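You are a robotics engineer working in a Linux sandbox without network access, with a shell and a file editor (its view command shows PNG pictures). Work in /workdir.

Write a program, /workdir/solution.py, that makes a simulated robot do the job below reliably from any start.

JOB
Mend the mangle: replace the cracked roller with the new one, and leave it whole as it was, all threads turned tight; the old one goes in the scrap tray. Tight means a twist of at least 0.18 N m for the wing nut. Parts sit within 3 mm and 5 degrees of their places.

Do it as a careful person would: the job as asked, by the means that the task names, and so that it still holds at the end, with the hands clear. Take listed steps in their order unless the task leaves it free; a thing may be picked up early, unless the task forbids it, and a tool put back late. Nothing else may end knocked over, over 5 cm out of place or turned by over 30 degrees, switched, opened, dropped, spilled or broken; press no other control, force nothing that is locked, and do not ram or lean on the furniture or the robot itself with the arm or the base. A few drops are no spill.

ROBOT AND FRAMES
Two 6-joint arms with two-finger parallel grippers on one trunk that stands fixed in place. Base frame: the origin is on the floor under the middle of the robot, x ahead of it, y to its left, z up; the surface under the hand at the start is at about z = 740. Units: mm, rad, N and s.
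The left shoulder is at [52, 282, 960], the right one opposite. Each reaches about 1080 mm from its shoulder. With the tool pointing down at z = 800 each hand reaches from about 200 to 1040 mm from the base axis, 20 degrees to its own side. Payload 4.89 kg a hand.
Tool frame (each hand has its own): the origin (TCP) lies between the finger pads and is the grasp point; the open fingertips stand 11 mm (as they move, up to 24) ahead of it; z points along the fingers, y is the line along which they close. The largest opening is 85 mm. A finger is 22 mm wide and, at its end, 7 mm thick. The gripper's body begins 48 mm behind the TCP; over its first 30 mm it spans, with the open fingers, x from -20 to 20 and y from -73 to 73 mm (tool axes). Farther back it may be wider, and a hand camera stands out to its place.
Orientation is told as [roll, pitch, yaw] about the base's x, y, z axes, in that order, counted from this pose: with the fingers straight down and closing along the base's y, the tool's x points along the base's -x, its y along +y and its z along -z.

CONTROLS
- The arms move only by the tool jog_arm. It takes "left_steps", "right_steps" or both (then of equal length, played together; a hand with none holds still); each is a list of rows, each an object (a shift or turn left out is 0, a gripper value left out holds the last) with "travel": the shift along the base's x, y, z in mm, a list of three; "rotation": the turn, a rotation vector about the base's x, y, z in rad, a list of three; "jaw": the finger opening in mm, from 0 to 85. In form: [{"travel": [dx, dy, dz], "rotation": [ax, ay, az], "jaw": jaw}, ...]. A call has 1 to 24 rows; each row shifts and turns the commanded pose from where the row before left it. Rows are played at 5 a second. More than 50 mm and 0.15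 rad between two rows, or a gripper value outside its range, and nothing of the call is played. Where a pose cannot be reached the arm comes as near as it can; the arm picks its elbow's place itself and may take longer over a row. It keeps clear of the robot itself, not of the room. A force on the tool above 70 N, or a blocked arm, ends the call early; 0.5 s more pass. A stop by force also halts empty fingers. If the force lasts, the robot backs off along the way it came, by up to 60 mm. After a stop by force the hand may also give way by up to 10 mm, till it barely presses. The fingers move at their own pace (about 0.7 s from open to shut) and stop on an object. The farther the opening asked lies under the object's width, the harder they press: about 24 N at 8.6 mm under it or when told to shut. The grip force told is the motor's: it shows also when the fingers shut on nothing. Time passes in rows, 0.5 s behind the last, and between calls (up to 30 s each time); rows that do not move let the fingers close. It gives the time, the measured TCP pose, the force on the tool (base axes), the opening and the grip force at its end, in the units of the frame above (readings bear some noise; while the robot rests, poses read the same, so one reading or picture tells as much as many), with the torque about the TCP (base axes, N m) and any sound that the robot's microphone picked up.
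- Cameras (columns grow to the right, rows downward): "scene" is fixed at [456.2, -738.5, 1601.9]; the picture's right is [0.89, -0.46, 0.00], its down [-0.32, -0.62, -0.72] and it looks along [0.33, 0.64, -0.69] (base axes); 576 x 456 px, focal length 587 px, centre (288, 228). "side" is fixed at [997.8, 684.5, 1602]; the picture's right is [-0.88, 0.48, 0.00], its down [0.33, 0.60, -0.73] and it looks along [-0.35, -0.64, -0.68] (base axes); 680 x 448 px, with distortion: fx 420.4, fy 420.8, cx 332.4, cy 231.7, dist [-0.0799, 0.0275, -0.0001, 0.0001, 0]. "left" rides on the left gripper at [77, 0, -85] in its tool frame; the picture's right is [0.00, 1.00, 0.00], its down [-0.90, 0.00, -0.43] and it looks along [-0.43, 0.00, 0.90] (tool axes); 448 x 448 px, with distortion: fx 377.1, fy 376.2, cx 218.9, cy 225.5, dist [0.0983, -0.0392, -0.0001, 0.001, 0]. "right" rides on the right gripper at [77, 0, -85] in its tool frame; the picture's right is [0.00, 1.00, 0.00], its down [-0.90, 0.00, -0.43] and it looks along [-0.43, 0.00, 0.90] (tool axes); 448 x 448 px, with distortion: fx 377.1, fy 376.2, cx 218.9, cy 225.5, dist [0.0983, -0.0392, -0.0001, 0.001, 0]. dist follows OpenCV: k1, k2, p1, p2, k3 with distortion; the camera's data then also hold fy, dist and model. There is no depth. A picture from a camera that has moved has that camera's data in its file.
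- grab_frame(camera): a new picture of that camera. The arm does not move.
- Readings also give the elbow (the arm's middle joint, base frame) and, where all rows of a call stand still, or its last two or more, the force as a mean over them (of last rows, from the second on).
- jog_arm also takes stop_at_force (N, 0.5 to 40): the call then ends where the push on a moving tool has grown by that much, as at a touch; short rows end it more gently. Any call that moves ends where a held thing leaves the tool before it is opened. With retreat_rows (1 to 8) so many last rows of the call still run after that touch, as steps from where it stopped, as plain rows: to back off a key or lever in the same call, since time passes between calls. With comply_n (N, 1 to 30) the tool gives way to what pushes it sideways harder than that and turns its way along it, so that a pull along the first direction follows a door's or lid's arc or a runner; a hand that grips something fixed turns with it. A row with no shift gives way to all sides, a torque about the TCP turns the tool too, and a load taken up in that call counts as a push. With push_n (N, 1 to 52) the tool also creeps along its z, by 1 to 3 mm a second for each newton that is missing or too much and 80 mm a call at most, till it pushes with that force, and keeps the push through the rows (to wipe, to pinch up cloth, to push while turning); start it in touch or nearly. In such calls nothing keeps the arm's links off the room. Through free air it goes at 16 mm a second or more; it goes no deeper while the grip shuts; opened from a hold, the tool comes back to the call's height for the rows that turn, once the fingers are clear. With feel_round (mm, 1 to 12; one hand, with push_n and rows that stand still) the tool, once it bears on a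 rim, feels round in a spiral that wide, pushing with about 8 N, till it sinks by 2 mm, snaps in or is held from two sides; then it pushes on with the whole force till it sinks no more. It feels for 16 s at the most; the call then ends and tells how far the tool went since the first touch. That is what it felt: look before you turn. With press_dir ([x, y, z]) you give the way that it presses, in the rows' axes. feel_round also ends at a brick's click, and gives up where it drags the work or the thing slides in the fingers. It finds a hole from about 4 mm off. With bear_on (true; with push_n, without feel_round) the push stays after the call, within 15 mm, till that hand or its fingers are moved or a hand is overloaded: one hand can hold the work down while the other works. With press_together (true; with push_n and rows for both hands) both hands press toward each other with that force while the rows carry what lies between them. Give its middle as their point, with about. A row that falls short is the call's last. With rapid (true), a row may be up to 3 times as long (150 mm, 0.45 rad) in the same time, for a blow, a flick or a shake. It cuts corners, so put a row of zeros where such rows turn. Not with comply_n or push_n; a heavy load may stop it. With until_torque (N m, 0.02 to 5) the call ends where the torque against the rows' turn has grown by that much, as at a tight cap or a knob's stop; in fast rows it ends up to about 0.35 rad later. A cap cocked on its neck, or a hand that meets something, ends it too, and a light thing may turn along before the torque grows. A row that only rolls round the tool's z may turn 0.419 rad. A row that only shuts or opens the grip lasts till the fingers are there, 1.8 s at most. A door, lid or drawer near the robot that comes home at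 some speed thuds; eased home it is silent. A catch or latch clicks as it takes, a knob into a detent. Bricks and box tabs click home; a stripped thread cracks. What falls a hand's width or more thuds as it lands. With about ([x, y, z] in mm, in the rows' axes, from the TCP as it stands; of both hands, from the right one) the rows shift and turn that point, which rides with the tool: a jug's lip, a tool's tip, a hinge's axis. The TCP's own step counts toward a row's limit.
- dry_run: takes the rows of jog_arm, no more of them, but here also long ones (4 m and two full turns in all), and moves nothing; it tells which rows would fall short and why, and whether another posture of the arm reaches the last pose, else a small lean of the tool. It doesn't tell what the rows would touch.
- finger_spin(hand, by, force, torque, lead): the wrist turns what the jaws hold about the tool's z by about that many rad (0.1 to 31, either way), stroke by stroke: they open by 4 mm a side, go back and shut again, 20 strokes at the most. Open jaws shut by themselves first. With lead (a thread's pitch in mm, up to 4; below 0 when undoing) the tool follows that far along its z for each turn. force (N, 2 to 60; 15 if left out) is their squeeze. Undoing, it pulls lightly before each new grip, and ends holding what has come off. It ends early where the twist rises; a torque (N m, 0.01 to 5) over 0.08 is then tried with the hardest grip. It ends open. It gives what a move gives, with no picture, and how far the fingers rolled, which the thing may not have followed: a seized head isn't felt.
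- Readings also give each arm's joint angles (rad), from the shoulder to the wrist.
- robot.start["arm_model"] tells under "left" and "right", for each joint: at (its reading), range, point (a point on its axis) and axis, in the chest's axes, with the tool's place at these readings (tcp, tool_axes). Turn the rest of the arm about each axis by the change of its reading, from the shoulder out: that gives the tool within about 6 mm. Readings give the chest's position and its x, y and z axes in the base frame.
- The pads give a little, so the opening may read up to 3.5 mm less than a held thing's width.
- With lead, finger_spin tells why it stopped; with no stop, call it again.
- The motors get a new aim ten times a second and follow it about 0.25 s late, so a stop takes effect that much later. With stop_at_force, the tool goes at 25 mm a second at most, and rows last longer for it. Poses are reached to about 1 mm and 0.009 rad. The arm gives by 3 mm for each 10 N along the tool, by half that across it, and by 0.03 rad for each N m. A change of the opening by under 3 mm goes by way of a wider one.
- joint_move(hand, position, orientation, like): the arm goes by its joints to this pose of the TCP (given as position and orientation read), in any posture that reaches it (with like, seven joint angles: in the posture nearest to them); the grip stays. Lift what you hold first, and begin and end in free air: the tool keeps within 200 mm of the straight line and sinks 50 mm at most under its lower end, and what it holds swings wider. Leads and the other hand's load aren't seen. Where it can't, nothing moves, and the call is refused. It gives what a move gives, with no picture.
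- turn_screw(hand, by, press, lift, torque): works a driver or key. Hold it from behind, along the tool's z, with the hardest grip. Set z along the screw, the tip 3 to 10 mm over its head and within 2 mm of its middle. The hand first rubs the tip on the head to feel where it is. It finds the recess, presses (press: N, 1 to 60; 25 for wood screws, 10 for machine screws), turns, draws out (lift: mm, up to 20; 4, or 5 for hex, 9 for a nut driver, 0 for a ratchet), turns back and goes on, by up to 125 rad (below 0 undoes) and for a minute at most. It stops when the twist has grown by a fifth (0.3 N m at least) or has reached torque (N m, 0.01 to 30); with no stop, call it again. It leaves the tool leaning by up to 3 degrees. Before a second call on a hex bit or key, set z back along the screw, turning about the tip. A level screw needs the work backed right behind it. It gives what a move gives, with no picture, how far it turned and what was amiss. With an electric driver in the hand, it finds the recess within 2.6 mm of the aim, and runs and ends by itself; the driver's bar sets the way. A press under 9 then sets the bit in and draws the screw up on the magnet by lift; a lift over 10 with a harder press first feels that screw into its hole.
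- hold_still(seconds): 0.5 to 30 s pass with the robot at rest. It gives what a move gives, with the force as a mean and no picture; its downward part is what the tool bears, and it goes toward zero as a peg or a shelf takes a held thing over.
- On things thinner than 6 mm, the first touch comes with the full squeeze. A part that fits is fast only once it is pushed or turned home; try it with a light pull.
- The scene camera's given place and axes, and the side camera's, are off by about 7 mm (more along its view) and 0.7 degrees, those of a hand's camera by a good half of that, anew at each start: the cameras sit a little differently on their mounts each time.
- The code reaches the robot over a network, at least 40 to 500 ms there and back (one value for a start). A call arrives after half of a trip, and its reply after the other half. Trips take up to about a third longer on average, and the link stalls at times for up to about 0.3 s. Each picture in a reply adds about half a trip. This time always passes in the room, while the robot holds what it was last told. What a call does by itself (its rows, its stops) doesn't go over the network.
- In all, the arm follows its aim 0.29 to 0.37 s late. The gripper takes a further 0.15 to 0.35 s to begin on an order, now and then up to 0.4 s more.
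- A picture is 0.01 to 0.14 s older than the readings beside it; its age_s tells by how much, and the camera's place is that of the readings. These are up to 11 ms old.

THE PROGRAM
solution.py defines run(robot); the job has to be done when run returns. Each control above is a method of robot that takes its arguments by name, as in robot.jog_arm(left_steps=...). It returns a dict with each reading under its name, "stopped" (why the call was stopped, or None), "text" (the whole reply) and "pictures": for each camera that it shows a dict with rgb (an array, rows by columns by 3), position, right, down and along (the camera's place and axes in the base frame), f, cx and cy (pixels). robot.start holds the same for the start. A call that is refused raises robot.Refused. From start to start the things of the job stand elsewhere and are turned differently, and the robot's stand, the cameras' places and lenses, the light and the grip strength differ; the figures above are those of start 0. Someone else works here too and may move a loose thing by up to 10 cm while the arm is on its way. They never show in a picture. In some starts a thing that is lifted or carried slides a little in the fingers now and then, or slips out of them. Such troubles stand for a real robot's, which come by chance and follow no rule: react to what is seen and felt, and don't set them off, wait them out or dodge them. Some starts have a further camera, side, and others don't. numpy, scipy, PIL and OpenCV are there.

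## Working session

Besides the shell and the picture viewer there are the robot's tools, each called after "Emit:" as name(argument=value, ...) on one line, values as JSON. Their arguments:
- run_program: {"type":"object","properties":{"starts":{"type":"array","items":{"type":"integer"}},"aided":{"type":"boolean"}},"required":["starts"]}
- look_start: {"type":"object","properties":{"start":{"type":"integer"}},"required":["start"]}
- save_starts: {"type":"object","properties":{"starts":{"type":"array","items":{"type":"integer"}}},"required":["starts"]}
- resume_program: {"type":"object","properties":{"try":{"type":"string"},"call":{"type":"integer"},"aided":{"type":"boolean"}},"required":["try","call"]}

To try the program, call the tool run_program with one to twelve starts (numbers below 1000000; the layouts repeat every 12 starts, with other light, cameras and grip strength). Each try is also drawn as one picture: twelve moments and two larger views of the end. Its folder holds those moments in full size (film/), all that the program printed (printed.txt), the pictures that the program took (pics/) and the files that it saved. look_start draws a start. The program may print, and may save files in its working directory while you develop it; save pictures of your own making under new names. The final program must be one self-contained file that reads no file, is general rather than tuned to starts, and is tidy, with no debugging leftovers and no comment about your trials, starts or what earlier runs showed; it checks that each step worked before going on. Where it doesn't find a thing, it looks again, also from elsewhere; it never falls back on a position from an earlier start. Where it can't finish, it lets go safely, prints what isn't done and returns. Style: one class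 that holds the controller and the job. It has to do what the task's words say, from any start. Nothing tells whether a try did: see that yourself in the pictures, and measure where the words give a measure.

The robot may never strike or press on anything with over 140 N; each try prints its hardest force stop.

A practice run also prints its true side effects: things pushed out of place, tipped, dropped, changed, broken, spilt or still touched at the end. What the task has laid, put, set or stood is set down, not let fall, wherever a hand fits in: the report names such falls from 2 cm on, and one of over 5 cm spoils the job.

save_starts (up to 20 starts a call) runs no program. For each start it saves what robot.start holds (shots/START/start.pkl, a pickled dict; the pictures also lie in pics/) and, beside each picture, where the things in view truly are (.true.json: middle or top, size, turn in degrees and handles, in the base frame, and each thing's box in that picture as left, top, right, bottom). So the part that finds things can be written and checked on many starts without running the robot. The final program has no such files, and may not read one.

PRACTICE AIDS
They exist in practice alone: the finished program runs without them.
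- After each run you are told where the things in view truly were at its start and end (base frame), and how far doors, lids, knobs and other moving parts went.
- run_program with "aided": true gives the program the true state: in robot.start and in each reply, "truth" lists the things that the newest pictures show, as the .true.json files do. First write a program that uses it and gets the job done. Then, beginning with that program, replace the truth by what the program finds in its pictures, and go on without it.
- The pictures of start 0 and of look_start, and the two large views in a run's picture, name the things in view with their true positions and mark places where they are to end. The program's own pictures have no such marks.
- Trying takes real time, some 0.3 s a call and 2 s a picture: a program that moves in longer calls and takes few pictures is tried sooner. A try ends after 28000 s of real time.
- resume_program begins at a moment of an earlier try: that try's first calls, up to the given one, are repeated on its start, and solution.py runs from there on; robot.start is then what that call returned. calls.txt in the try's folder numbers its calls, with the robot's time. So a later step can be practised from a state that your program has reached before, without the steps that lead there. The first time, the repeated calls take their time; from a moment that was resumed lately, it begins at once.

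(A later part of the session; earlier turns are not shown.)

```bash
cd /workdir; ls; ls dev runs; cat dev/base.py; cat dev/e10.py; cat dev/sheet.py
```

```text
dev
pics
runs
shots
solution.py
start0
tmp
dev:
base.py
e1.py
e10.py
e2.py
e3.py
e4.py
e5.py
e6.py
e7.py
e8.py
e9.py
sheet.py

runs:
002_start0
003_start0
004_start0
005_start0
005_start1
005_start2
006_start0
007_start0
008_start0
009_start0
010_start0
011_start0
012_start0
013_start0
014_start0
014_start11
014_start12
014_start16
014_start17
014_start19
014_start20
014_start4
014_start5
014_start7
014_start8
014_start9
import pickle
import numpy as np
import cv2
from scipy.spatial.transform import Rotation as Rot

R0 = np.diag([-1.0, 1.0, -1.0])
def rz(a): return Rot.from_rotvec([0, 0, a]).as_matrix()
def ry(a): return Rot.from_rotvec([0, a, 0]).as_matrix()
def rx(a): return Rot.from_rotvec([a, 0, 0]).as_matrix()
CAM = np.array([77, 0, -85.0]); ALONG = np.array([-0.4297, 0, 0.903])
PI = np.pi
def log(*a):
    with open('log.txt', 'a') as f: print(*a, file=f)

class Base:
    def __init__(self, robot):
        self.r = robot; self.s = robot.start; self.n = 0
        if 'left_position' not in self.s: self.s = robot.jog_arm(left_steps=[{}])
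        self.sync()
    def sync(self): self.cmd = {h: [self.pos(h), self.rot(h)] for h in ('left', 'right')}
    def pos(self, h): return np.array(self.s[h + '_position'], float)
    def rot(self, h): return Rot.from_euler('xyz', self.s[h + '_orientation']).as_matrix() @ R0
    def show(self, h, tag=''):
        s = self.s
        log(tag, s['clock'], h, s[h + '_position'], s[h + '_orientation'], 'F', s[h + '_wrist_force'], 'M', s[h + '_moment'], 'op', s[h + '_opening'], 'gf', s[h + '_grip_force'], (s['stopped'] or '')[:70], [l[:80] for l in s['text'].split('\n') if not l.startswith(('left','right','chest','clock','stopped'))])
    def truth(self, *names):
        for t in self.s.get('truth', []):
            if not names or t['name'] in names: log('    ', t['name'], t.get('centre'), t.get('yaw'), t.get('tilt'))
    def play(self, rows, **kw):
        self.s = self.r.jog_arm(**{h + '_steps': r for h, r in rows.items()}, **kw)
        for h, rr in rows.items():
            if self.s['stopped'] or set(kw) - {'stop_at_force', 'until_torque'}: self.cmd[h] = [self.pos(h), self.rot(h)]; continue
            for r in rr:
                self.cmd[h] = [self.cmd[h][0] + r.get('travel', 0), Rot.from_rotvec(r.get('rotation', [0, 0, 0])).as_matrix() @ self.cmd[h][1]]
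        return self.s
    def move(self, h, p=None, R=None, jaw=None, step=45, astep=0.14, tail=0, **kw):
        p0, Rc = self.cmd[h]
        if np.linalg.norm(p0 - self.pos(h)) > 15: p0, Rc = self.cmd[h] = [self.pos(h), self.rot(h)]
        d = np.zeros(3) if p is None else np.array(p, float) - p0
        w = np.zeros(3) if R is None else Rot.from_matrix(R @ Rc.T).as_rotvec()
        n = max(1, int(np.ceil(max(np.linalg.norm(d) / step, np.linalg.norm(w) / astep))))
        rows = [dict(travel=list(d / n), rotation=list(w / n)) for _ in range(n)] + [dict() for _ in range(tail)]
        if jaw is not None: rows[0]['jaw'] = jaw
        for i in range(0, len(rows), 24):
            self.play({h: rows[i:i + 24]}, **kw)
            if self.s['stopped']: break
        return self.s
    def rel(self, h, d, **kw): return self.move(h, self.cmd[h][0] + d, **kw)
    def look(self, h, target, dist, R, tag=''):
        p = np.array(target, float) - dist * (R @ ALONG) - R @ CAM
        self.move(h, p, R); self.show(h, 'look')
        return self.snap(h, tag)
    def snap(self, cam, tag=''):
        s = self.r.grab_frame(camera=cam)
        pic = s['pictures'][cam]
        pickle.dump(dict(pic=pic, cam=cam, s={k: v for k, v in self.s.items() if k != 'pictures'}, truth=s.get('truth')), open(f'snap{self.n:02d}{tag}.pkl', 'wb')); self.n += 1
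        if 'truth' in s: self.s['truth'] = s['truth']
        return s

def run(robot):
    b = Base(robot)
    L, Rr = 'left', 'right'
    Ry = rz(-PI/2)@R0
    T = lambda name: [t for t in b.s['truth'] if t['name']==name]
    M = np.array(T('top bar')[0]['centre']); M[2]=0
    nr = T('new roller')[0]
    play0 = b.play
    def play(rows, **kw):
        play0(rows, **kw)
        s=b.s
        extra=[l for l in s['text'].split('\n') if not l.startswith(('left','right','chest','clock','stopped'))]
        if extra or (s['stopped'] and 'as much as' not in s['stopped']):
            log('EVENT', s['clock'], s['stopped'], extra, {h:(s[h+'_position'], s[h+'_opening'], np.round(rows[h][0].get('travel',0),1), len(rows[h])) for h in rows})
        return s
    b.play = play
    stud = {L: M+[-18,112,0], Rr: M+[18,-112,0]}
    home = {L: M+[-200,330,1050], Rr: M+[-200,-330,1050]}
    b.move(L, home[L], R0); b.move(Rr, home[Rr], R0)
    for h, sg in ((L,1),(Rr,-1)):
        for tgt, d, R in ((M+[0,sg*20,900],330,R0), (M+[0,sg*40,880],300,ry(-0.65)@R0), (M+[0,sg*100,900],230,rz(-sg*0.9)@ry(-0.3)@R0)):
            b.move(h, np.array(tgt)-d*(R@ALONG)-R@CAM, R, tail=1); b.snap(h,'cal')
        b.move(h, stud[h]+[0,0,1020], rz(-sg*PI/2)@R0, tail=1); b.snap(h,'cal')
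        b.move(h, None, R0); b.move(h, None, rz(sg*PI/2)@R0, tail=1); b.snap(h,'cal')
        b.move(h, home[h], R0)
    for h in (L,Rr): b.move(h, stud[h]+[0,0,1010], Ry, jaw=48)
    for h in (L,Rr): b.move(h, stud[h]+[0,0,956.5], step=20)
    for i in range(16):
        rows = ([dict(travel=[0,0,-2.5]), dict(jaw=48)] + [dict(rotation=[0,0,-PI/8])]*8) if i else []
        rows += [dict(jaw=0)] + [dict(rotation=[0,0,PI/8], travel=[0,0,0.5/8])]*8 + [dict(travel=[0,0,2.5]), {}, {}, {}]
        b.play({L: rows, Rr: rows}); b.show(L, f'{i}'); b.show(Rr, f'{i}')
        if i>=11 and max(b.s['left_wrist_force'][2], b.s['right_wrist_force'][2]) > -1.5: break
    def near(name, p):
        c=T(name)
        return min(c, key=lambda t: np.linalg.norm(np.array(t['centre'])-p)) if c else None
    def inhand(h, name, tag):
        b.snap(h, tag); t=near(name, b.pos(h))
        if b.s[h+'_opening']<5:
            b.snap('scene','lost'); log('LOST', name, tag, [(t['centre'],t['yaw'],t['tilt']) for t in T(name)]); return False
        if t: log('INHAND', name, tag, np.round(b.rot(h).T@(np.array(t['centre'])-b.pos(h)),1), t['yaw'], t['tilt'], b.s[h+'_opening'])
        return True
    def carry(h, name, up, to, op, down, R2=None):
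        ok = inhand(h, name, 'grip')
        b.rel(h, [0,0,up], step=12); ok = ok and b.s[h+'_opening']>5
        if ok: b.move(h, [to[0],to[1],b.cmd[h][0][2]], R2, step=30)
        if ok and b.s[h+'_opening']>5: b.move(h, np.array(to)+[0,0,down], step=30, tail=1)
        ok = inhand(h, name, 'over')
        if ok:
            b.rel(h, [0,0,-down-8], step=4, stop_at_force=7); b.show(h,'set '+name+f' dz={b.pos(h)[2]-to[2]:.1f}')
        b.move(h, jaw=op); b.move(h, [*b.pos(h)[:2], 1030]); b.sync()
        return ok
    def at(h, p, R, op):
        b.move(h, [p[0],p[1],1020], R, jaw=op); b.move(h, [p[0],p[1],p[2]+45]); b.move(h, p, step=5, stop_at_force=6); b.move(h, jaw=0, tail=1)
    park = {('wing nut',L): M+[-130,190,0], ('wing nut',Rr): M+[-130,-190,0], ('top bar',L): M+[-220,0,0], ('leaf spring',L): M+[-140,0,0], ('bearing block',L): M+[-210,200,0], ('bearing block',Rr): M+[-210,-200,0]}
    for h in (L,Rr): b.rel(h,[0,0,12], step=4)
    for h in (L,Rr):
        carry(h, 'wing nut', 25, park['wing nut',h]+[0,0,767], 48, 12); b.move(h, home[h], R0)
    for h, name, p, R, op, up, z in ((L,'top bar',M+[0,0,936],Ry,75,40,761), (L,'leaf spring',M+[0,0,924],Ry,45,65,775), (L,'bearing block',M+[0,112,897],R0,45,100,786), (Rr,'bearing block',M+[0,-112,897],R0,45,100,786)):
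        at(h,p,R,op); carry(h,name,up,park[name,h]+[0,0,z],op,12); b.move(h,home[h],R0)
    lean = ry(-0.25)
    at(Rr, M+[0,0,843]+lean@[0,0,10], lean@rz(PI/2)@R0, 56); carry(Rr,'cracked roller',125,M+[130,-310,765]+lean@[0,0,10],54,15); b.move(Rr,home[Rr],R0)
    park['new roller',L]=np.array(nr['centre'])*[1,1,0]
    for h, name, to, R2, op, dz, down in ((L,'new roller',M+[0,0,855],Ry,60,12,100),(L,'bearing block',M+[0,112,897],R0,45,27,70),(Rr,'bearing block',M+[0,-112,897],R0,45,27,70),(L,'leaf spring',M+[0,0,924],Ry,45,22,35),(L,'top bar',M+[0,0,937],Ry,75,14,32),(L,'wing nut',stud[L]+[0,0,963],Ry,48,15,12),(Rr,'wing nut',stud[Rr]+[0,0,963],Ry,48,15,12)):
        p=park[name,h]+[0,0,755]
        for k in range(3):
            d = 330 if name not in ('wing nut','bearing block') else 240
            b.move(h, [*(p-d*(R0@ALONG)-R0@CAM)[:2],1020], R0, jaw=85); b.move(h, p-d*(R0@ALONG)-R0@CAM, tail=1); b.snap(h,'find')
            t=near(name,p)
            if t is None: b.snap('scene','find'); t=near(name,p)
            if t is None or (t['tilt']>20 and 'roller' not in name) or t['centre'][2]>775: log('GIVEUP', name, t); break
            c=np.array(t['centre']); 
            if np.linalg.norm((c-p)[:2])>5: log('MOVED', name, c-p)
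            yaw=np.radians(t['yaw'])+(PI/2 if 'block' in name else 0)
            mid=0 if 'block' in name else -PI/2+0.3
            yaw=(yaw-mid+PI/2)%PI-PI/2+mid
            R=rz(yaw)@R0
            b.move(h,[c[0],c[1],1000],R,jaw=op); b.move(h,c+[0,0,dz+70],tail=1); b.snap(h,'near')
            t=near(name,c); c2=np.array(t['centre']) if t else c+100
            if np.linalg.norm(c2-c)>3: log('MOVED2', name, c2-c); p=c2 if t else c; b.move(h,[c[0],c[1],1020]); continue
            b.move(h,c+[0,0,dz+25]); b.move(h,c+[0,0,dz],step=5,stop_at_force=6); b.move(h,jaw=0,tail=1)
            if carry(h,name,max(to[2]+down+15,950+dz+22)-c[2]-dz,to,op,down,R2): break
        b.move(h,home[h],R0,jaw=85)
        R=ry(-0.5)@R0
        b.move(L, M+[0,40,880]-300*(R@ALONG)-R@CAM, R, tail=1); b.snap(L,'check'); b.move(L,home[L],R0)
import sys, glob, pickle, numpy as np
from PIL import Image, ImageDraw
def sheet(files, out, cols=3, scale=1.0):
    ims=[]
    for f in files:
        im = Image.fromarray(pickle.load(open(f,'rb'))['pic']['rgb']) if f.endswith('pkl') else Image.open(f).convert('RGB')
        im = im.resize((int(im.width*scale),int(im.height*scale)),Image.LANCZOS)
        ImageDraw.Draw(im).text((3,3),f[-34:],fill=(255,255,0))
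        ims.append(im)
    w=max(i.width for i in ims); h=max(i.height for i in ims)
    W=Image.new('RGB',(w*cols,h*((len(ims)+cols-1)//cols)))
    for k,i in enumerate(ims): W.paste(i,((k%cols)*w,(k//cols)*h))
    W.save(out)
if __name__=='__main__':
    sheet(sys.argv[4:], sys.argv[1], int(sys.argv[2]), float(sys.argv[3]))
```

```bash
cd /workdir; ls runs/014_start0 | head -100; ls runs/002_start0 runs/007_start0 runs/008_start0 runs/013_start0; python dev/sheet.py tmp/a.png 4 1 runs/014_start0/snap0[0-9]cal.pkl runs/014_start0/snap1[01]*.pkl
```

```text
calls.txt
film
film.png
log.txt
pics
printed.txt
snap00cal.pkl
snap01cal.pkl
snap02cal.pkl
snap03cal.pkl
snap04cal.pkl
snap05cal.pkl
snap06cal.pkl
snap07cal.pkl
snap08cal.pkl
snap09cal.pkl
snap10grip.pkl
snap11over.pkl
snap12lost.pkl
snap13grip.pkl
snap14over.pkl
snap15grip.pkl
snap16over.pkl
snap17grip.pkl
snap18over.pkl
snap19grip.pkl
snap20over.pkl
snap21grip.pkl
snap22over.pkl
snap23grip.pkl
snap24over.pkl
snap25find.pkl
snap26near.pkl
snap27grip.pkl
snap28over.pkl
snap29check.pkl
snap30find.pkl
snap31near.pkl
snap32grip.pkl
snap33over.pkl
snap34check.pkl
snap35find.pkl
snap36near.pkl
snap37grip.pkl
snap38over.pkl
snap39check.pkl
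snap40find.pkl
snap41near.pkl
snap42grip.pkl
snap43over.pkl
snap44check.pkl
snap45find.pkl
snap46near.pkl
snap47grip.pkl
snap48over.pkl
snap49check.pkl
snap50find.pkl
snap51near.pkl
snap52grip.pkl
snap53over.pkl
snap54check.pkl
snap55find.pkl
snap56near.pkl
snap57grip.pkl
snap58over.pkl
snap59check.pkl
solution.py
runs/002_start0:
calls.txt
film
film.png
pics
printed.txt
snap00.pkl
snap01.pkl
snap02.pkl
snap03.pkl
snap04.pkl
snap05.pkl
snap06.pkl
snap07.pkl
snap08.pkl
snap09.pkl
snap10.pkl
solution.py

runs/007_start0:
calls.txt
film
film.png
log.txt
pics
printed.txt
snap00nonuts.pkl
snap01nonuts.pkl
snap02nonuts.pkl
snap03grip.pkl
snap04held.pkl
snap05put.pkl
snap06nobar.pkl
snap07nobar.pkl
snap08nobar.pkl
snap09grip.pkl
snap10held.pkl
snap11put.pkl
snap12nospring.pkl
snap13nospring.pkl
snap14nospring.pkl
snap15grip.pkl
snap16held.pkl
snap17put.pkl
snap18grip.pkl
snap19held.pkl
snap20put.pkl
snap21grip.pkl
snap22held.pkl
snap23put.pkl
snap24empty.pkl
snap25empty.pkl
snap26empty.pkl
solution.py

runs/008_start0:
calls.txt
film
film.png
log.txt
pics
printed.txt
snap00empty.pkl
snap01empty.pkl
snap02block.pkl
snap03block.pkl
snap04block.pkl
snap05block.pkl
snap06nut.pkl
snap07nut.pkl
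snap08nut.pkl
snap09spring.pkl
snap10spring.pkl
snap11bar.pkl
snap12parts.pkl
snap13roller.pkl
snap14roller.pkl
snap15over.pkl
solution.py

runs/013_start0:
calls.txt
film
film.png
log.txt
pics
printed.txt
snap00over.pkl
snap01put.pkl
snap02over.pkl
snap03put.pkl
snap04overnut.pkl
snap05onnut.pkl
snap06overnut.pkl
snap07onnut.pkl
snap08.pkl
snap09.pkl
snap10.pkl
snap11.pkl
snap12.pkl
snap13.pkl
snap14.pkl
solution.py
```

View /workdir/tmp/a.png

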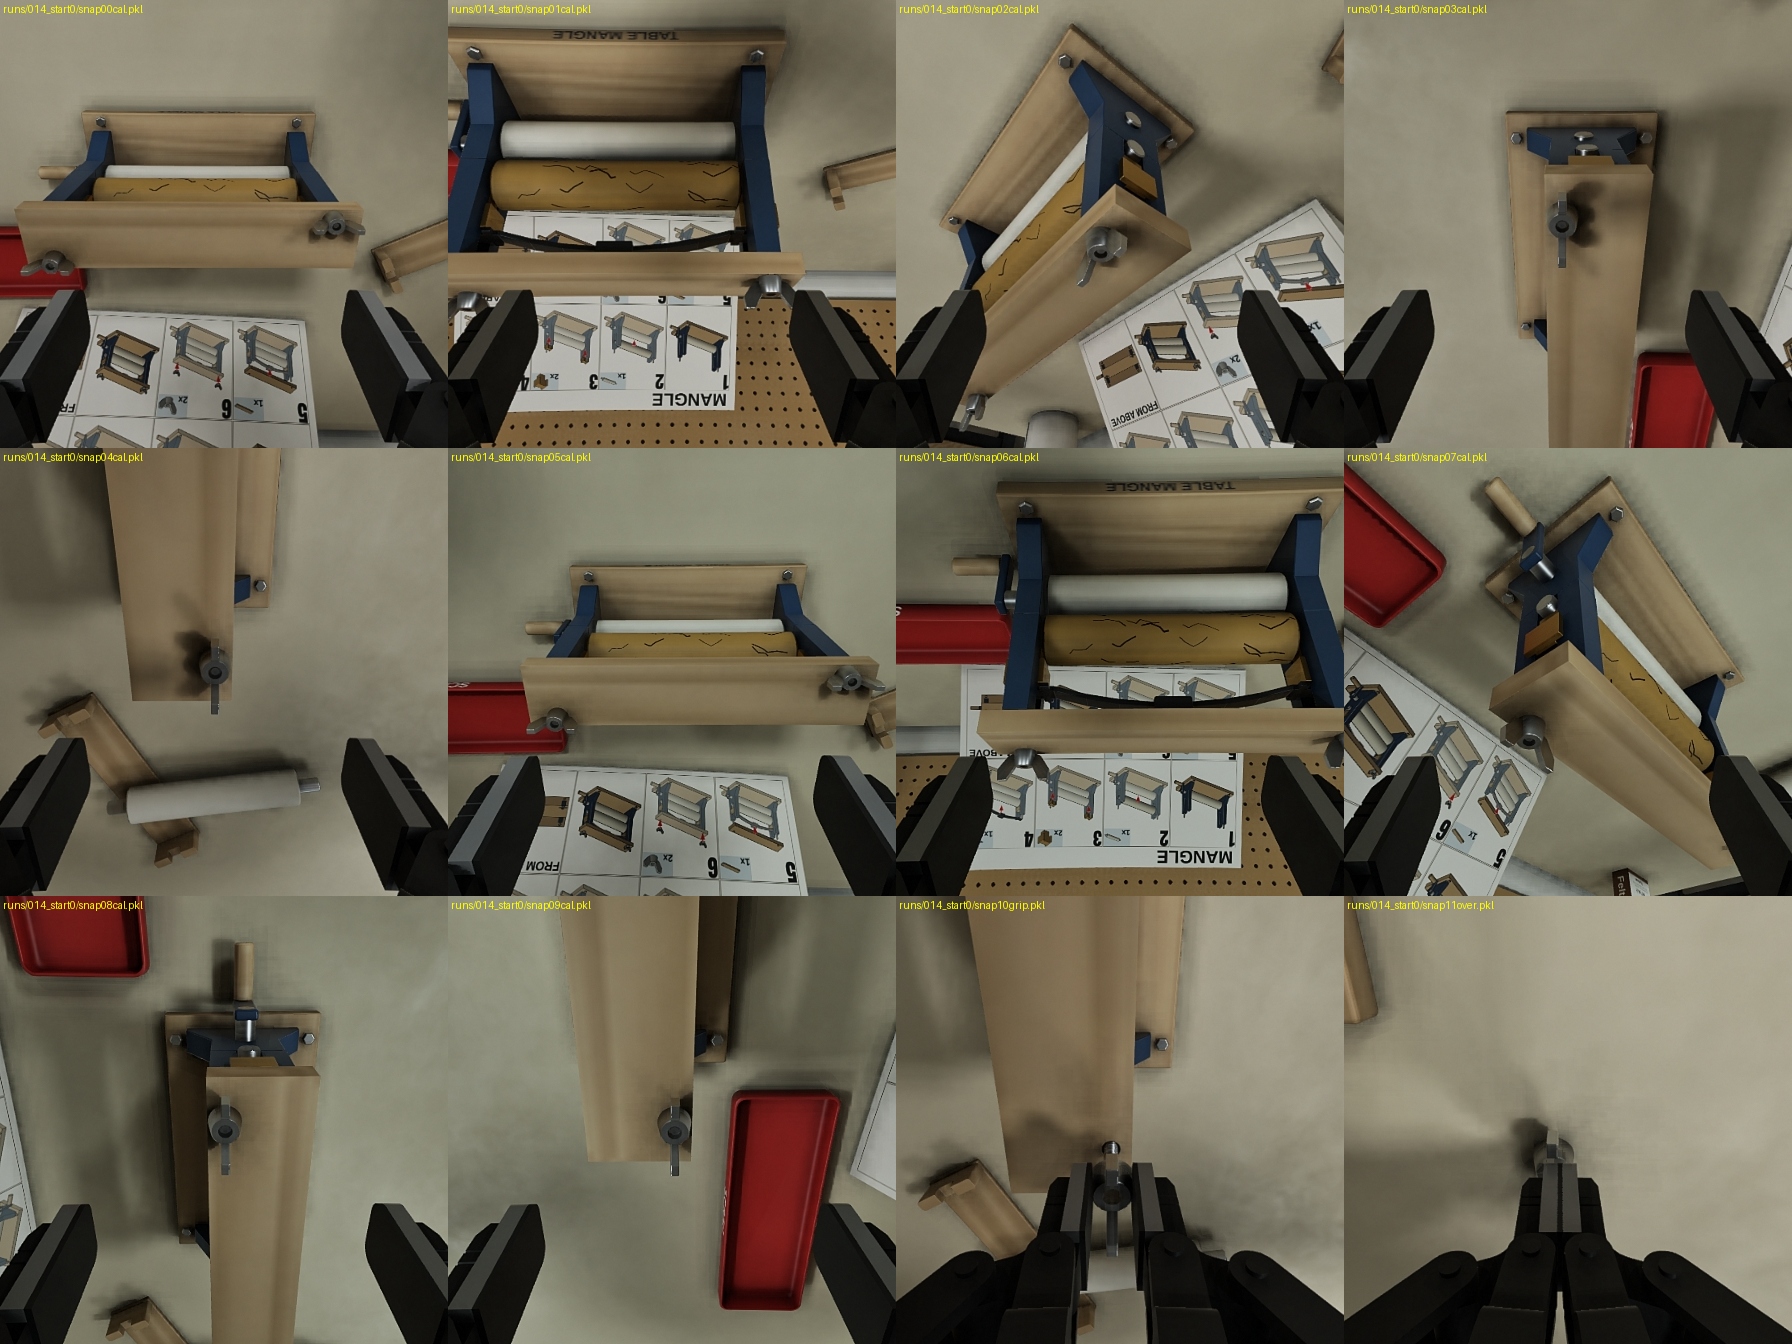

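```bash
cd /workdir; for s in 8 12 7; do echo == $s; grep -E '^(9|1[0-9]) ' runs/014_start$s/log.txt | cut -c1-170 | head -16;  grep -E '^(EVENT|LOST)' runs/014_start$s/log.txt | cut -c1-260 | head -4; done
```

```text
== 8
9 119.2 left [676.0, 261.8, 963.5] [0.004, 0.007, 1.576] F [-0.3, -3.5, -6.6] M [-0.09, 0.01, -0.05] op 15.6 gf 26.7  []
9 119.2 right [711.9, 38.2, 964.7] [-0.002, -0.002, 1.579] F [3.3, 2.4, -2.3] M [0.03, -0.08, -0.04] op 15.4 gf 25.4  []
10 126.3 left [676.3, 262.1, 964.8] [0.004, 0.0, 1.569] F [-1.2, -0.6, -5.8] M [0.03, 0.0, 0.03] op 15.6 gf 25.7  []
10 126.3 right [712.0, 37.8, 965.2] [0.002, 0.003, 1.574] F [1.6, -2.1, -4.4] M [-0.03, -0.03, -0.05] op 15.1 gf 25.7  []
11 133.4 left [676.1, 262.0, 966.2] [0.0, -0.002, 1.571] F [0.1, -0.2, -8.5] M [-0.01, -0.03, 0.02] op 15.5 gf 26.2  []
11 133.4 right [712.2, 37.9, 968.9] [0.002, 0.003, 1.569] F [0.1, 0.0, -0.5] M [0.01, -0.01, -0.02] op 15.1 gf 25.6  []
LOST wing nut grip [([676.0, 263.0, 955.0], -90.0, 1), ([712.0, 39.0, 963.0], -89.0, 0)]
LOST wing nut over [([676.0, 262.0, 980.0], -90.0, 1), ([712.0, 39.0, 963.0], -89.0, 0)]
== 12
9 117.9 left [726.1, 111.8, 964.8] [0.002, -0.002, 1.576] F [2.5, 2.4, -6.2] M [0.02, -0.08, -0.08] op 15.3 gf 33.8  []
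9 117.9 right [762.0, -112.5, 964.6] [0.0, 0.007, 1.576] F [-0.9, -3.7, -3.3] M [-0.06, 0.03, -0.05] op 15.6 gf 33.6  []
10 124.8 left [725.9, 112.1, 965.3] [0.0, -0.002, 1.569] F [-0.6, 1.1, -7.6] M [0.02, 0.02, -0.01] op 15.3 gf 33.5  []
10 124.8 right [761.8, -113.1, 965.1] [0.0, 0.005, 1.576] F [-0.9, -2.8, -2.9] M [-0.1, 0.06, -0.04] op 15.6 gf 33.4  []
11 131.7 left [726.0, 111.7, 966.6] [0.002, 0.0, 1.567] F [0.2, 0.9, -4.8] M [0.01, -0.02, 0.03] op 15.3 gf 33.9  []
11 131.7 right [762.3, -113.0, 967.4] [0.005, 0.002, 1.579] F [-2.5, -4.8, -0.9] M [-0.1, 0.07, -0.01] op 15.4 gf 33.8  []
LOST wing nut grip [([726.0, 112.0, 949.0], -90.0, 0), ([762.0, -111.0, 963.0], -89.0, 0)]
LOST wing nut over [([725.0, 112.0, 974.0], -90.0, 1), ([762.0, -111.0, 963.0], -89.0, 0)]
EVENT 137.8 None ['heard: thud'] {'left': ([725.2, 111.6, 1005.4], 47.9, array([0., 0., 0.]), 1)}
EVENT 355.7 None ['heard: thud'] {'right': ([531.8, -199.6, 999.5], 6.7, array([ 0. ,  0. , 11.8]), 18)}
== 7
9 131.8 left [575.9, 261.6, 965.1] [0.002, 0.0, 1.569] F [-0.6, -0.1, -8.8] M [0.0, -0.05, -0.03] op 15.1 gf 36.8  []
9 131.8 right [612.0, 37.8, 964.1] [0.0, 0.005, 1.574] F [0.5, -3.4, -4.0] M [-0.06, -0.02, -0.01] op 15.3 gf 36.9  []
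10 139.0 left [575.9, 261.5, 965.9] [-0.002, 0.0, 1.572] F [2.8, -2.2, -5.2] M [0.01, -0.03, -0.04] op 15.1 gf 37.1  []
10 139.0 right [612.3, 37.5, 965.1] [0.003, 0.006, 1.576] F [-2.1, -2.2, -5.8] M [-0.05, 0.01, 0.0] op 15.1 gf 36.7  []
11 146.5 left [575.9, 262.0, 969.4] [0.0, 0.003, 1.569] F [0.0, -1.2, 0.0] M [-0.02, 0.02, -0.02] op 15.1 gf 36.8  []
11 146.5 right [611.8, 38.0, 968.8] [0.002, 0.0, 1.571] F [0.2, 0.4, -0.8] M [-0.03, -0.01, -0.01] op 15.1 gf 36.8  []
EVENT 198.1 stopped in row 1 (left hand): the held thing left the tool; the commanded pose is now the measured one [] {'left': ([594.7, 149.4, 975.7], 0.1, array([-27.5,   0. ,   0. ]), 8)}
LOST top bar over [([594.0, 150.0, 923.0], -90.0, 0)]
LOST leaf spring grip [([594.0, 150.0, 902.0], -90.0, 0)]
EVENT 217.9 stopped in row 3 (left hand): the held thing left the tool; the commanded pose is now the measured one [] {'left': ([595.6, 149.5, 962.6], 0.0, array([ 0. ,  0. , 10.8]), 6)}
```

```bash
cd /workdir; for s in 0 4 5 9 11 19; do echo == $s; grep -E '^(INHAND|LOST|MOVED|GIVEUP)' runs/014_start$s/log.txt | cut -c1-90 | sed 's/INHAND //; s/bearing //; s/  */ /g' | paste - - | head -20; done
```

```text
== 0
wing nut grip [-0. 0.4 17.5] -90.0 0 14.9	LOST wing nut over [([616.0, 190.0, 751.0], -90.0, 1), ([762.0, -111.0, 963.0], -87.0, 0)]
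wing nut grip [-0.7 -0.4 17.5] -87.0 0 15.2	wing nut over [-0.9 0.5 17.9] -87.0 0 15.2
top bar grip [-0.3 -0.5 12.2] -90.0 0 53.9	top bar over [-0.3 0.2 13.1] -90.0 0 53.9
leaf spring grip [ 1.9 -0.1 21.1] -90.0 0 22.1	leaf spring over [ 1.6 -0.4 21.3] -90.0 0 22.1
block grip [ 0.5 0.3 27.3] -90.0 2 29.1	block over [ 0.6 0.6 28. ] -90.0 2 29.1
block grip [-0.3 -0.4 26.9] -90.0 2 29.1	block over [-0.2 -0.3 28.9] -90.0 2 29.1
cracked roller grip [ 0.4 -0.6 9.3] -90.0 3 40.4	cracked roller over [ 0.3 -0.2 10.3] -90.0 2 40.4
new roller grip [-0.2 -0.1 11.5] 6.0 2 41.6	new roller over [-0.5 -0. 14.3] -90.0 4 41.6
block grip [-0.7 0.1 27.4] -90.0 0 29.1	block over [-1.4 -0.1 27.5] -90.0 0 29.1
block grip [ 0.1 -0.1 27.4] -90.0 0 29.4	block over [ 1. 0.5 26.9] -90.0 0 29.4
leaf spring grip [ 0.9 0.3 21.5] -90.0 0 21.9	leaf spring over [ 1.6 0.2 21.2] -90.0 0 21.9
top bar grip [-0.5 0.1 14. ] -90.0 0 53.7	top bar over [-0.4 0.5 14.4] -90.0 0 53.7
MOVED wing nut [16. 15. -4.]	wing nut grip [-1.4 -0.5 15.2] -103.0 1 16.1
wing nut over [-0.6 0.2 15.1] -90.0 1 16.1	wing nut grip [-0.5 0.1 14.2] -87.0 3 15.9
wing nut over [-0.5 0.8 14.4] -90.0 3 15.9	
== 4
wing nut grip [-1.7 -0.2 17.8] -87.0 0 15.4	wing nut over [-1.5 0.1 18. ] -87.0 0 15.4
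wing nut grip [-0.2 0.1 17.8] -90.0 0 15.2	wing nut over [ 0.1 0.5 19. ] -90.0 0 14.9
top bar grip [ 0.4 0. 11.6] -90.0 0 54.2	top bar over [ 0.2 0.3 12.4] -90.0 0 54.2
leaf spring grip [-0.4 0. 21.4] -90.0 0 22.1	leaf spring over [-0.8 -0.1 22. ] -90.0 0 22.1
block grip [ 1.9 -0.3 25.2] -90.0 2 29.0	block over [ 1.8 -0.4 25.7] -90.0 2 29.0
block grip [ 0.3 -0.2 26.7] -90.0 2 29.2	block over [ 0.5 -0.3 27.6] -90.0 2 29.2
cracked roller grip [-0.4 -0.1 10.5] -90.0 4 40.8	cracked roller over [ 0.1 0.5 11.3] -90.0 4 40.8
new roller grip [-2.5 -0.8 11.2] -80.0 15 43.2	new roller over [-2.4 -0.4 10.9] -90.0 15 43.2
block grip [ 0. 0.6 27.1] -90.0 1 29.3	block over [ 0.2 0.2 28. ] -90.0 0 29.3
block grip [-0.6 0. 27.4] -91.0 0 29.7	block over [-0.1 -0.1 27.1] -91.0 0 29.7
leaf spring grip [-0.1 -0.5 22.4] -90.0 0 22.0	leaf spring over [ 0.3 0.2 21.9] -90.0 0 22.0
top bar grip [-1.1 0.6 13.7] -90.0 0 54.0	top bar over [-1. 0.4 14.1] -90.0 0 54.0
wing nut grip [ 0.6 0.8 15.4] -87.0 2 15.9	wing nut over [ 0.3 0.5 15.1] -90.0 2 15.9
wing nut grip [ 0.2 0.8 12.9] -90.0 3 16.3	wing nut over [ 0.5 0.8 13.6] -90.0 3 16.3
== 5
wing nut grip [ 0.1 -0.5 17.5] -89.0 0 15.1	wing nut over [ 0.4 0. 17.6] -89.0 0 15.1
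LOST wing nut grip [([564.0, 339.0, 751.0], -89.0, 0), ([712.0, 38.0, 957.0], -90.0, 0)]	LOST wing nut over [([564.0, 339.0, 751.0], -89.0, 0), ([711.0, 38.0, 980.0], -90.0, 0)]
top bar grip [ 1.2 0.1 13.2] -90.0 0 54.0	top bar over [ 0.6 -0. 14.1] -90.0 5 54.0
leaf spring grip [ 0.4 -0.1 21.9] -90.0 1 22.0	leaf spring over [ 0.9 -0.3 21.7] -90.0 1 22.0
block grip [-0.2 0.6 26.7] -90.0 2 29.3	block over [ 0.4 -0.5 27.3] -90.0 2 29.3
block grip [-0.3 -0.4 27.9] -90.0 2 29.4	block over [-0.9 -0.6 27.4] -90.0 2 29.4
cracked roller grip [-1.2 0.2 12.3] -90.0 1 40.8	cracked roller over [-1.4 0. 13. ] -90.0 1 40.8
new roller grip [ 0.2 0.2 12.5] -111.0 1 42.0	new roller over [ 0.5 0.4 12.1] -90.0 1 42.0
block grip [ 0.6 -0.4 25.5] -91.0 0 29.2	block over [ 0.5 -0.1 25.7] -91.0 0 29.2
block grip [ 0.4 -0.1 27.9] -90.0 0 29.4	block over [ 1.4 -0.5 27.7] -90.0 0 29.4
leaf spring grip [-0.2 -0.5 21.8] -90.0 0 21.9	leaf spring over [ 0.4 -0.3 21.8] -90.0 0 21.9
top bar grip [ 1.1 0.2 13.7] -90.0 0 54.2	top bar over [ 0.7 -0. 14. ] -90.0 0 54.2
wing nut grip [ 2.1 0.3 14.4] -89.0 0 16.0	wing nut over [ 2. 0.5 14.8] -90.0 0 16.0
GIVEUP wing nut {'name': 'wing nut', 'centre': [716.0, 43.0, 951.0], 'size': [38.0, 17.0, 	
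== 9
wing nut grip [ 0.6 -0.2 17.8] -87.0 1 15.0	wing nut over [ 0.5 -0.3 18.4] -87.0 1 15.0
wing nut grip [-1.2 -0.2 18.7] -86.0 0 15.1	wing nut over [-1.3 -0.2 18.4] -86.0 0 15.1
top bar grip [ 0.2 -0.1 12.2] -90.0 0 54.1	top bar over [ 0.4 0.1 12.4] -90.0 0 54.1
leaf spring grip [ 0.4 -0.3 25.2] -90.0 3 22.6	leaf spring over [ 0.2 0.4 25.9] -90.0 3 22.6
block grip [ 0.8 0. 28.2] -90.0 2 28.9	block over [ 0.8 0. 28.8] -90.0 2 28.9
block grip [-0.2 0.5 27. ] -90.0 2 29.2	LOST block over [([535.0, 348.0, 759.0], -90.0, 0), ([744.0, 37.0, 870.0], -90.0, 
cracked roller grip [ 0.6 -0.4 11.8] -90.0 2 40.8	cracked roller over [ 0.1 -0.3 12.7] -90.0 2 40.8
new roller grip [ 0. -0.3 12.1] -166.0 2 41.8	new roller over [ 0. -0.5 11.8] 90.0 2 41.8
block grip [ 3.1 -0. 28.5] -91.0 1 29.4	block over [ 2.4 0. 28.4] -91.0 1 29.4
GIVEUP block {'name': 'bearing block', 'centre': [744.0, 262.0, 869.0], 'size': [2	leaf spring grip [ 0.7 -0.2 19.2] -90.0 0 22.2
LOST leaf spring over [([603.0, 150.0, 753.0], -89.0, 0)]	LOST leaf spring grip [([588.0, 84.0, 753.0], -96.0, 0)]
LOST leaf spring over [([588.0, 84.0, 753.0], -96.0, 0)]	MOVED leaf spring [-16. -66. -2.]
leaf spring grip [-0.3 0.6 21.7] -96.0 0 22.1	leaf spring over [ 0.5 -0.4 20.9] -90.0 0 22.1
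top bar grip [-2.1 -0.3 12.2] -90.0 0 53.9	top bar over [-2. 0. 12.] -90.0 0 53.9
wing nut grip [-2.1 0.1 15. ] -87.0 2 16.1	wing nut over [-1.8 0.6 15.1] -90.0 2 16.1
wing nut grip [ 0.4 0.3 15.8] -86.0 1 16.1	wing nut over [ 0.4 -0.2 15.9] -90.0 1 16.1
== 11
wing nut grip [-0.1 -0.3 17.7] -89.0 0 15.5	wing nut over [-0.5 -0.2 17.7] -89.0 0 15.5
wing nut grip [ 1.5 0.5 17.6] -88.0 0 15.2	wing nut over [ 0.7 0.2 18. ] -88.0 0 15.2
top bar grip [ 0.1 -0.1 11.6] -90.0 0 53.8	top bar over [ 0.7 -0.3 12. ] -90.0 0 53.8
leaf spring grip [ 1. -0.2 21.9] -90.0 1 22.0	leaf spring over [ 0.9 -0. 22.6] -90.0 1 22.0
block grip [-0.2 -0.2 26.5] -90.0 2 29.7	block over [ 0.1 0.5 27. ] -90.0 2 29.7
block grip [-0.2 -0.3 28.3] -90.0 2 29.1	block over [-0.6 0.5 29.3] -90.0 2 29.1
cracked roller grip [-0.5 -0.4 10.6] -90.0 3 40.9	cracked roller over [-0.3 0.2 10.7] -90.0 3 40.9
new roller grip [-0.4 0.6 10.4] 93.0 15 40.3	new roller over [-0.8 -0.6 10. ] 90.0 15 40.3
LOST block grip [([495.0, 206.0, 759.0], -90.0, 0), ([534.0, -150.0, 759.0], -90.0	LOST block over [([495.0, 206.0, 759.0], -90.0, 0), ([534.0, -150.0, 759.0], -90.0
MOVED block [-39. -44. 4.]	block grip [ 1. 0.5 27.3] -90.0 0 29.2
block over [ 0.3 -0.4 27.2] -90.0 0 29.2	block grip [-0.3 0. 27. ] -90.0 0 29.3
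block over [-1.1 0. 26.8] -90.0 0 29.3	leaf spring grip [ 0.5 0.2 23.4] -90.0 0 22.2
leaf spring over [-0.1 -0.3 22.9] -90.0 0 22.2	top bar grip [-0.7 -0.4 17.4] -90.0 0 54.0
top bar over [-0.2 0.2 17.1] -90.0 0 54.0	wing nut grip [ 2.8 0.1 14.4] -88.0 4 16.1
wing nut over [ 3.1 0.8 14.9] -89.0 4 16.1	wing nut grip [ 0.7 0.2 15.2] -88.0 1 16.0
wing nut over [ 0.8 -0.1 15.2] -90.0 1 16.0	
== 19
wing nut grip [ 0.6 0.3 18.4] 89.0 0 15.1	wing nut over [ 0.7 -0.1 18. ] 89.0 0 15.1
wing nut grip [ 0. -0.1 17.3] 89.0 0 15.3	wing nut over [ 0.2 0.2 18. ] 89.0 0 15.3
top bar grip [ 0.5 0. 12.1] -90.0 0 54.0	top bar over [ 0.7 -0.3 12.3] -90.0 0 54.0
leaf spring grip [ 0.4 -0.3 22.7] -90.0 1 22.0	leaf spring over [ 0.5 0.4 22.8] -90.0 1 22.0
block grip [ 2.6 -0.5 29.1] -90.0 2 29.3	block over [ 4.7 0.8 57.3] -90.0 3 19.9
block grip [-1. 0.4 26.9] -90.0 2 29.1	block over [-0.2 0.5 26.9] -90.0 2 29.1
cracked roller grip [-0.4 -0.1 7.7] -90.0 4 40.6	cracked roller over [-0.9 0.4 7.4] -90.0 4 40.6
MOVED new roller [15. -9. 6.]	new roller grip [ 0.3 0.3 12.4] 60.0 47 40.6
new roller over [-0.2 0.1 11.8] 89.0 46 40.6	MOVED block [ 1. -400. 4.]
block grip [ 0.3 0. 26.1] -90.0 0 28.9	LOST block over [([684.0, 219.0, 754.0], -129.0, 90), ([385.0, -75.0, 755.0], -90.
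GIVEUP block {'name': 'bearing block', 'centre': [684.0, 219.0, 754.0], 'size': [2	GIVEUP block {'name': 'bearing block', 'centre': [385.0, -75.0, 755.0], 'size': [2
leaf spring grip [ 3. 0.5 25. ] -90.0 0 21.8	leaf spring over [ 3.1 0.3 25.1] -90.0 0 21.8
top bar grip [ 1.3 0. 13.5] -90.0 0 53.8	top bar over [ 0.9 0.2 13.6] -90.0 0 53.8
wing nut grip [-0.6 0.4 15.3] 89.0 3 16.0	LOST wing nut over [([466.0, 339.0, 751.0], 89.0, 0), ([464.0, -40.0, 751.0], 89.0, 0)]
wing nut grip [ 0.1 0.3 12.4] 89.0 3 16.4	wing nut over [-1. 0.6 12.9] 90.0 3 16.4
wing nut grip [-0.5 0.1 13.8] 89.0 1 16.2	wing nut over [-0. -0.1 13.6] 90.0 1 16.2
```

```bash
cd /workdir
python dev/sheet.py tmp/a.png 2 2 runs/008_start0/snap0[01]*.pkl runs/007_start0/snap2[56]*.pkl
```

```text
(no output)
```

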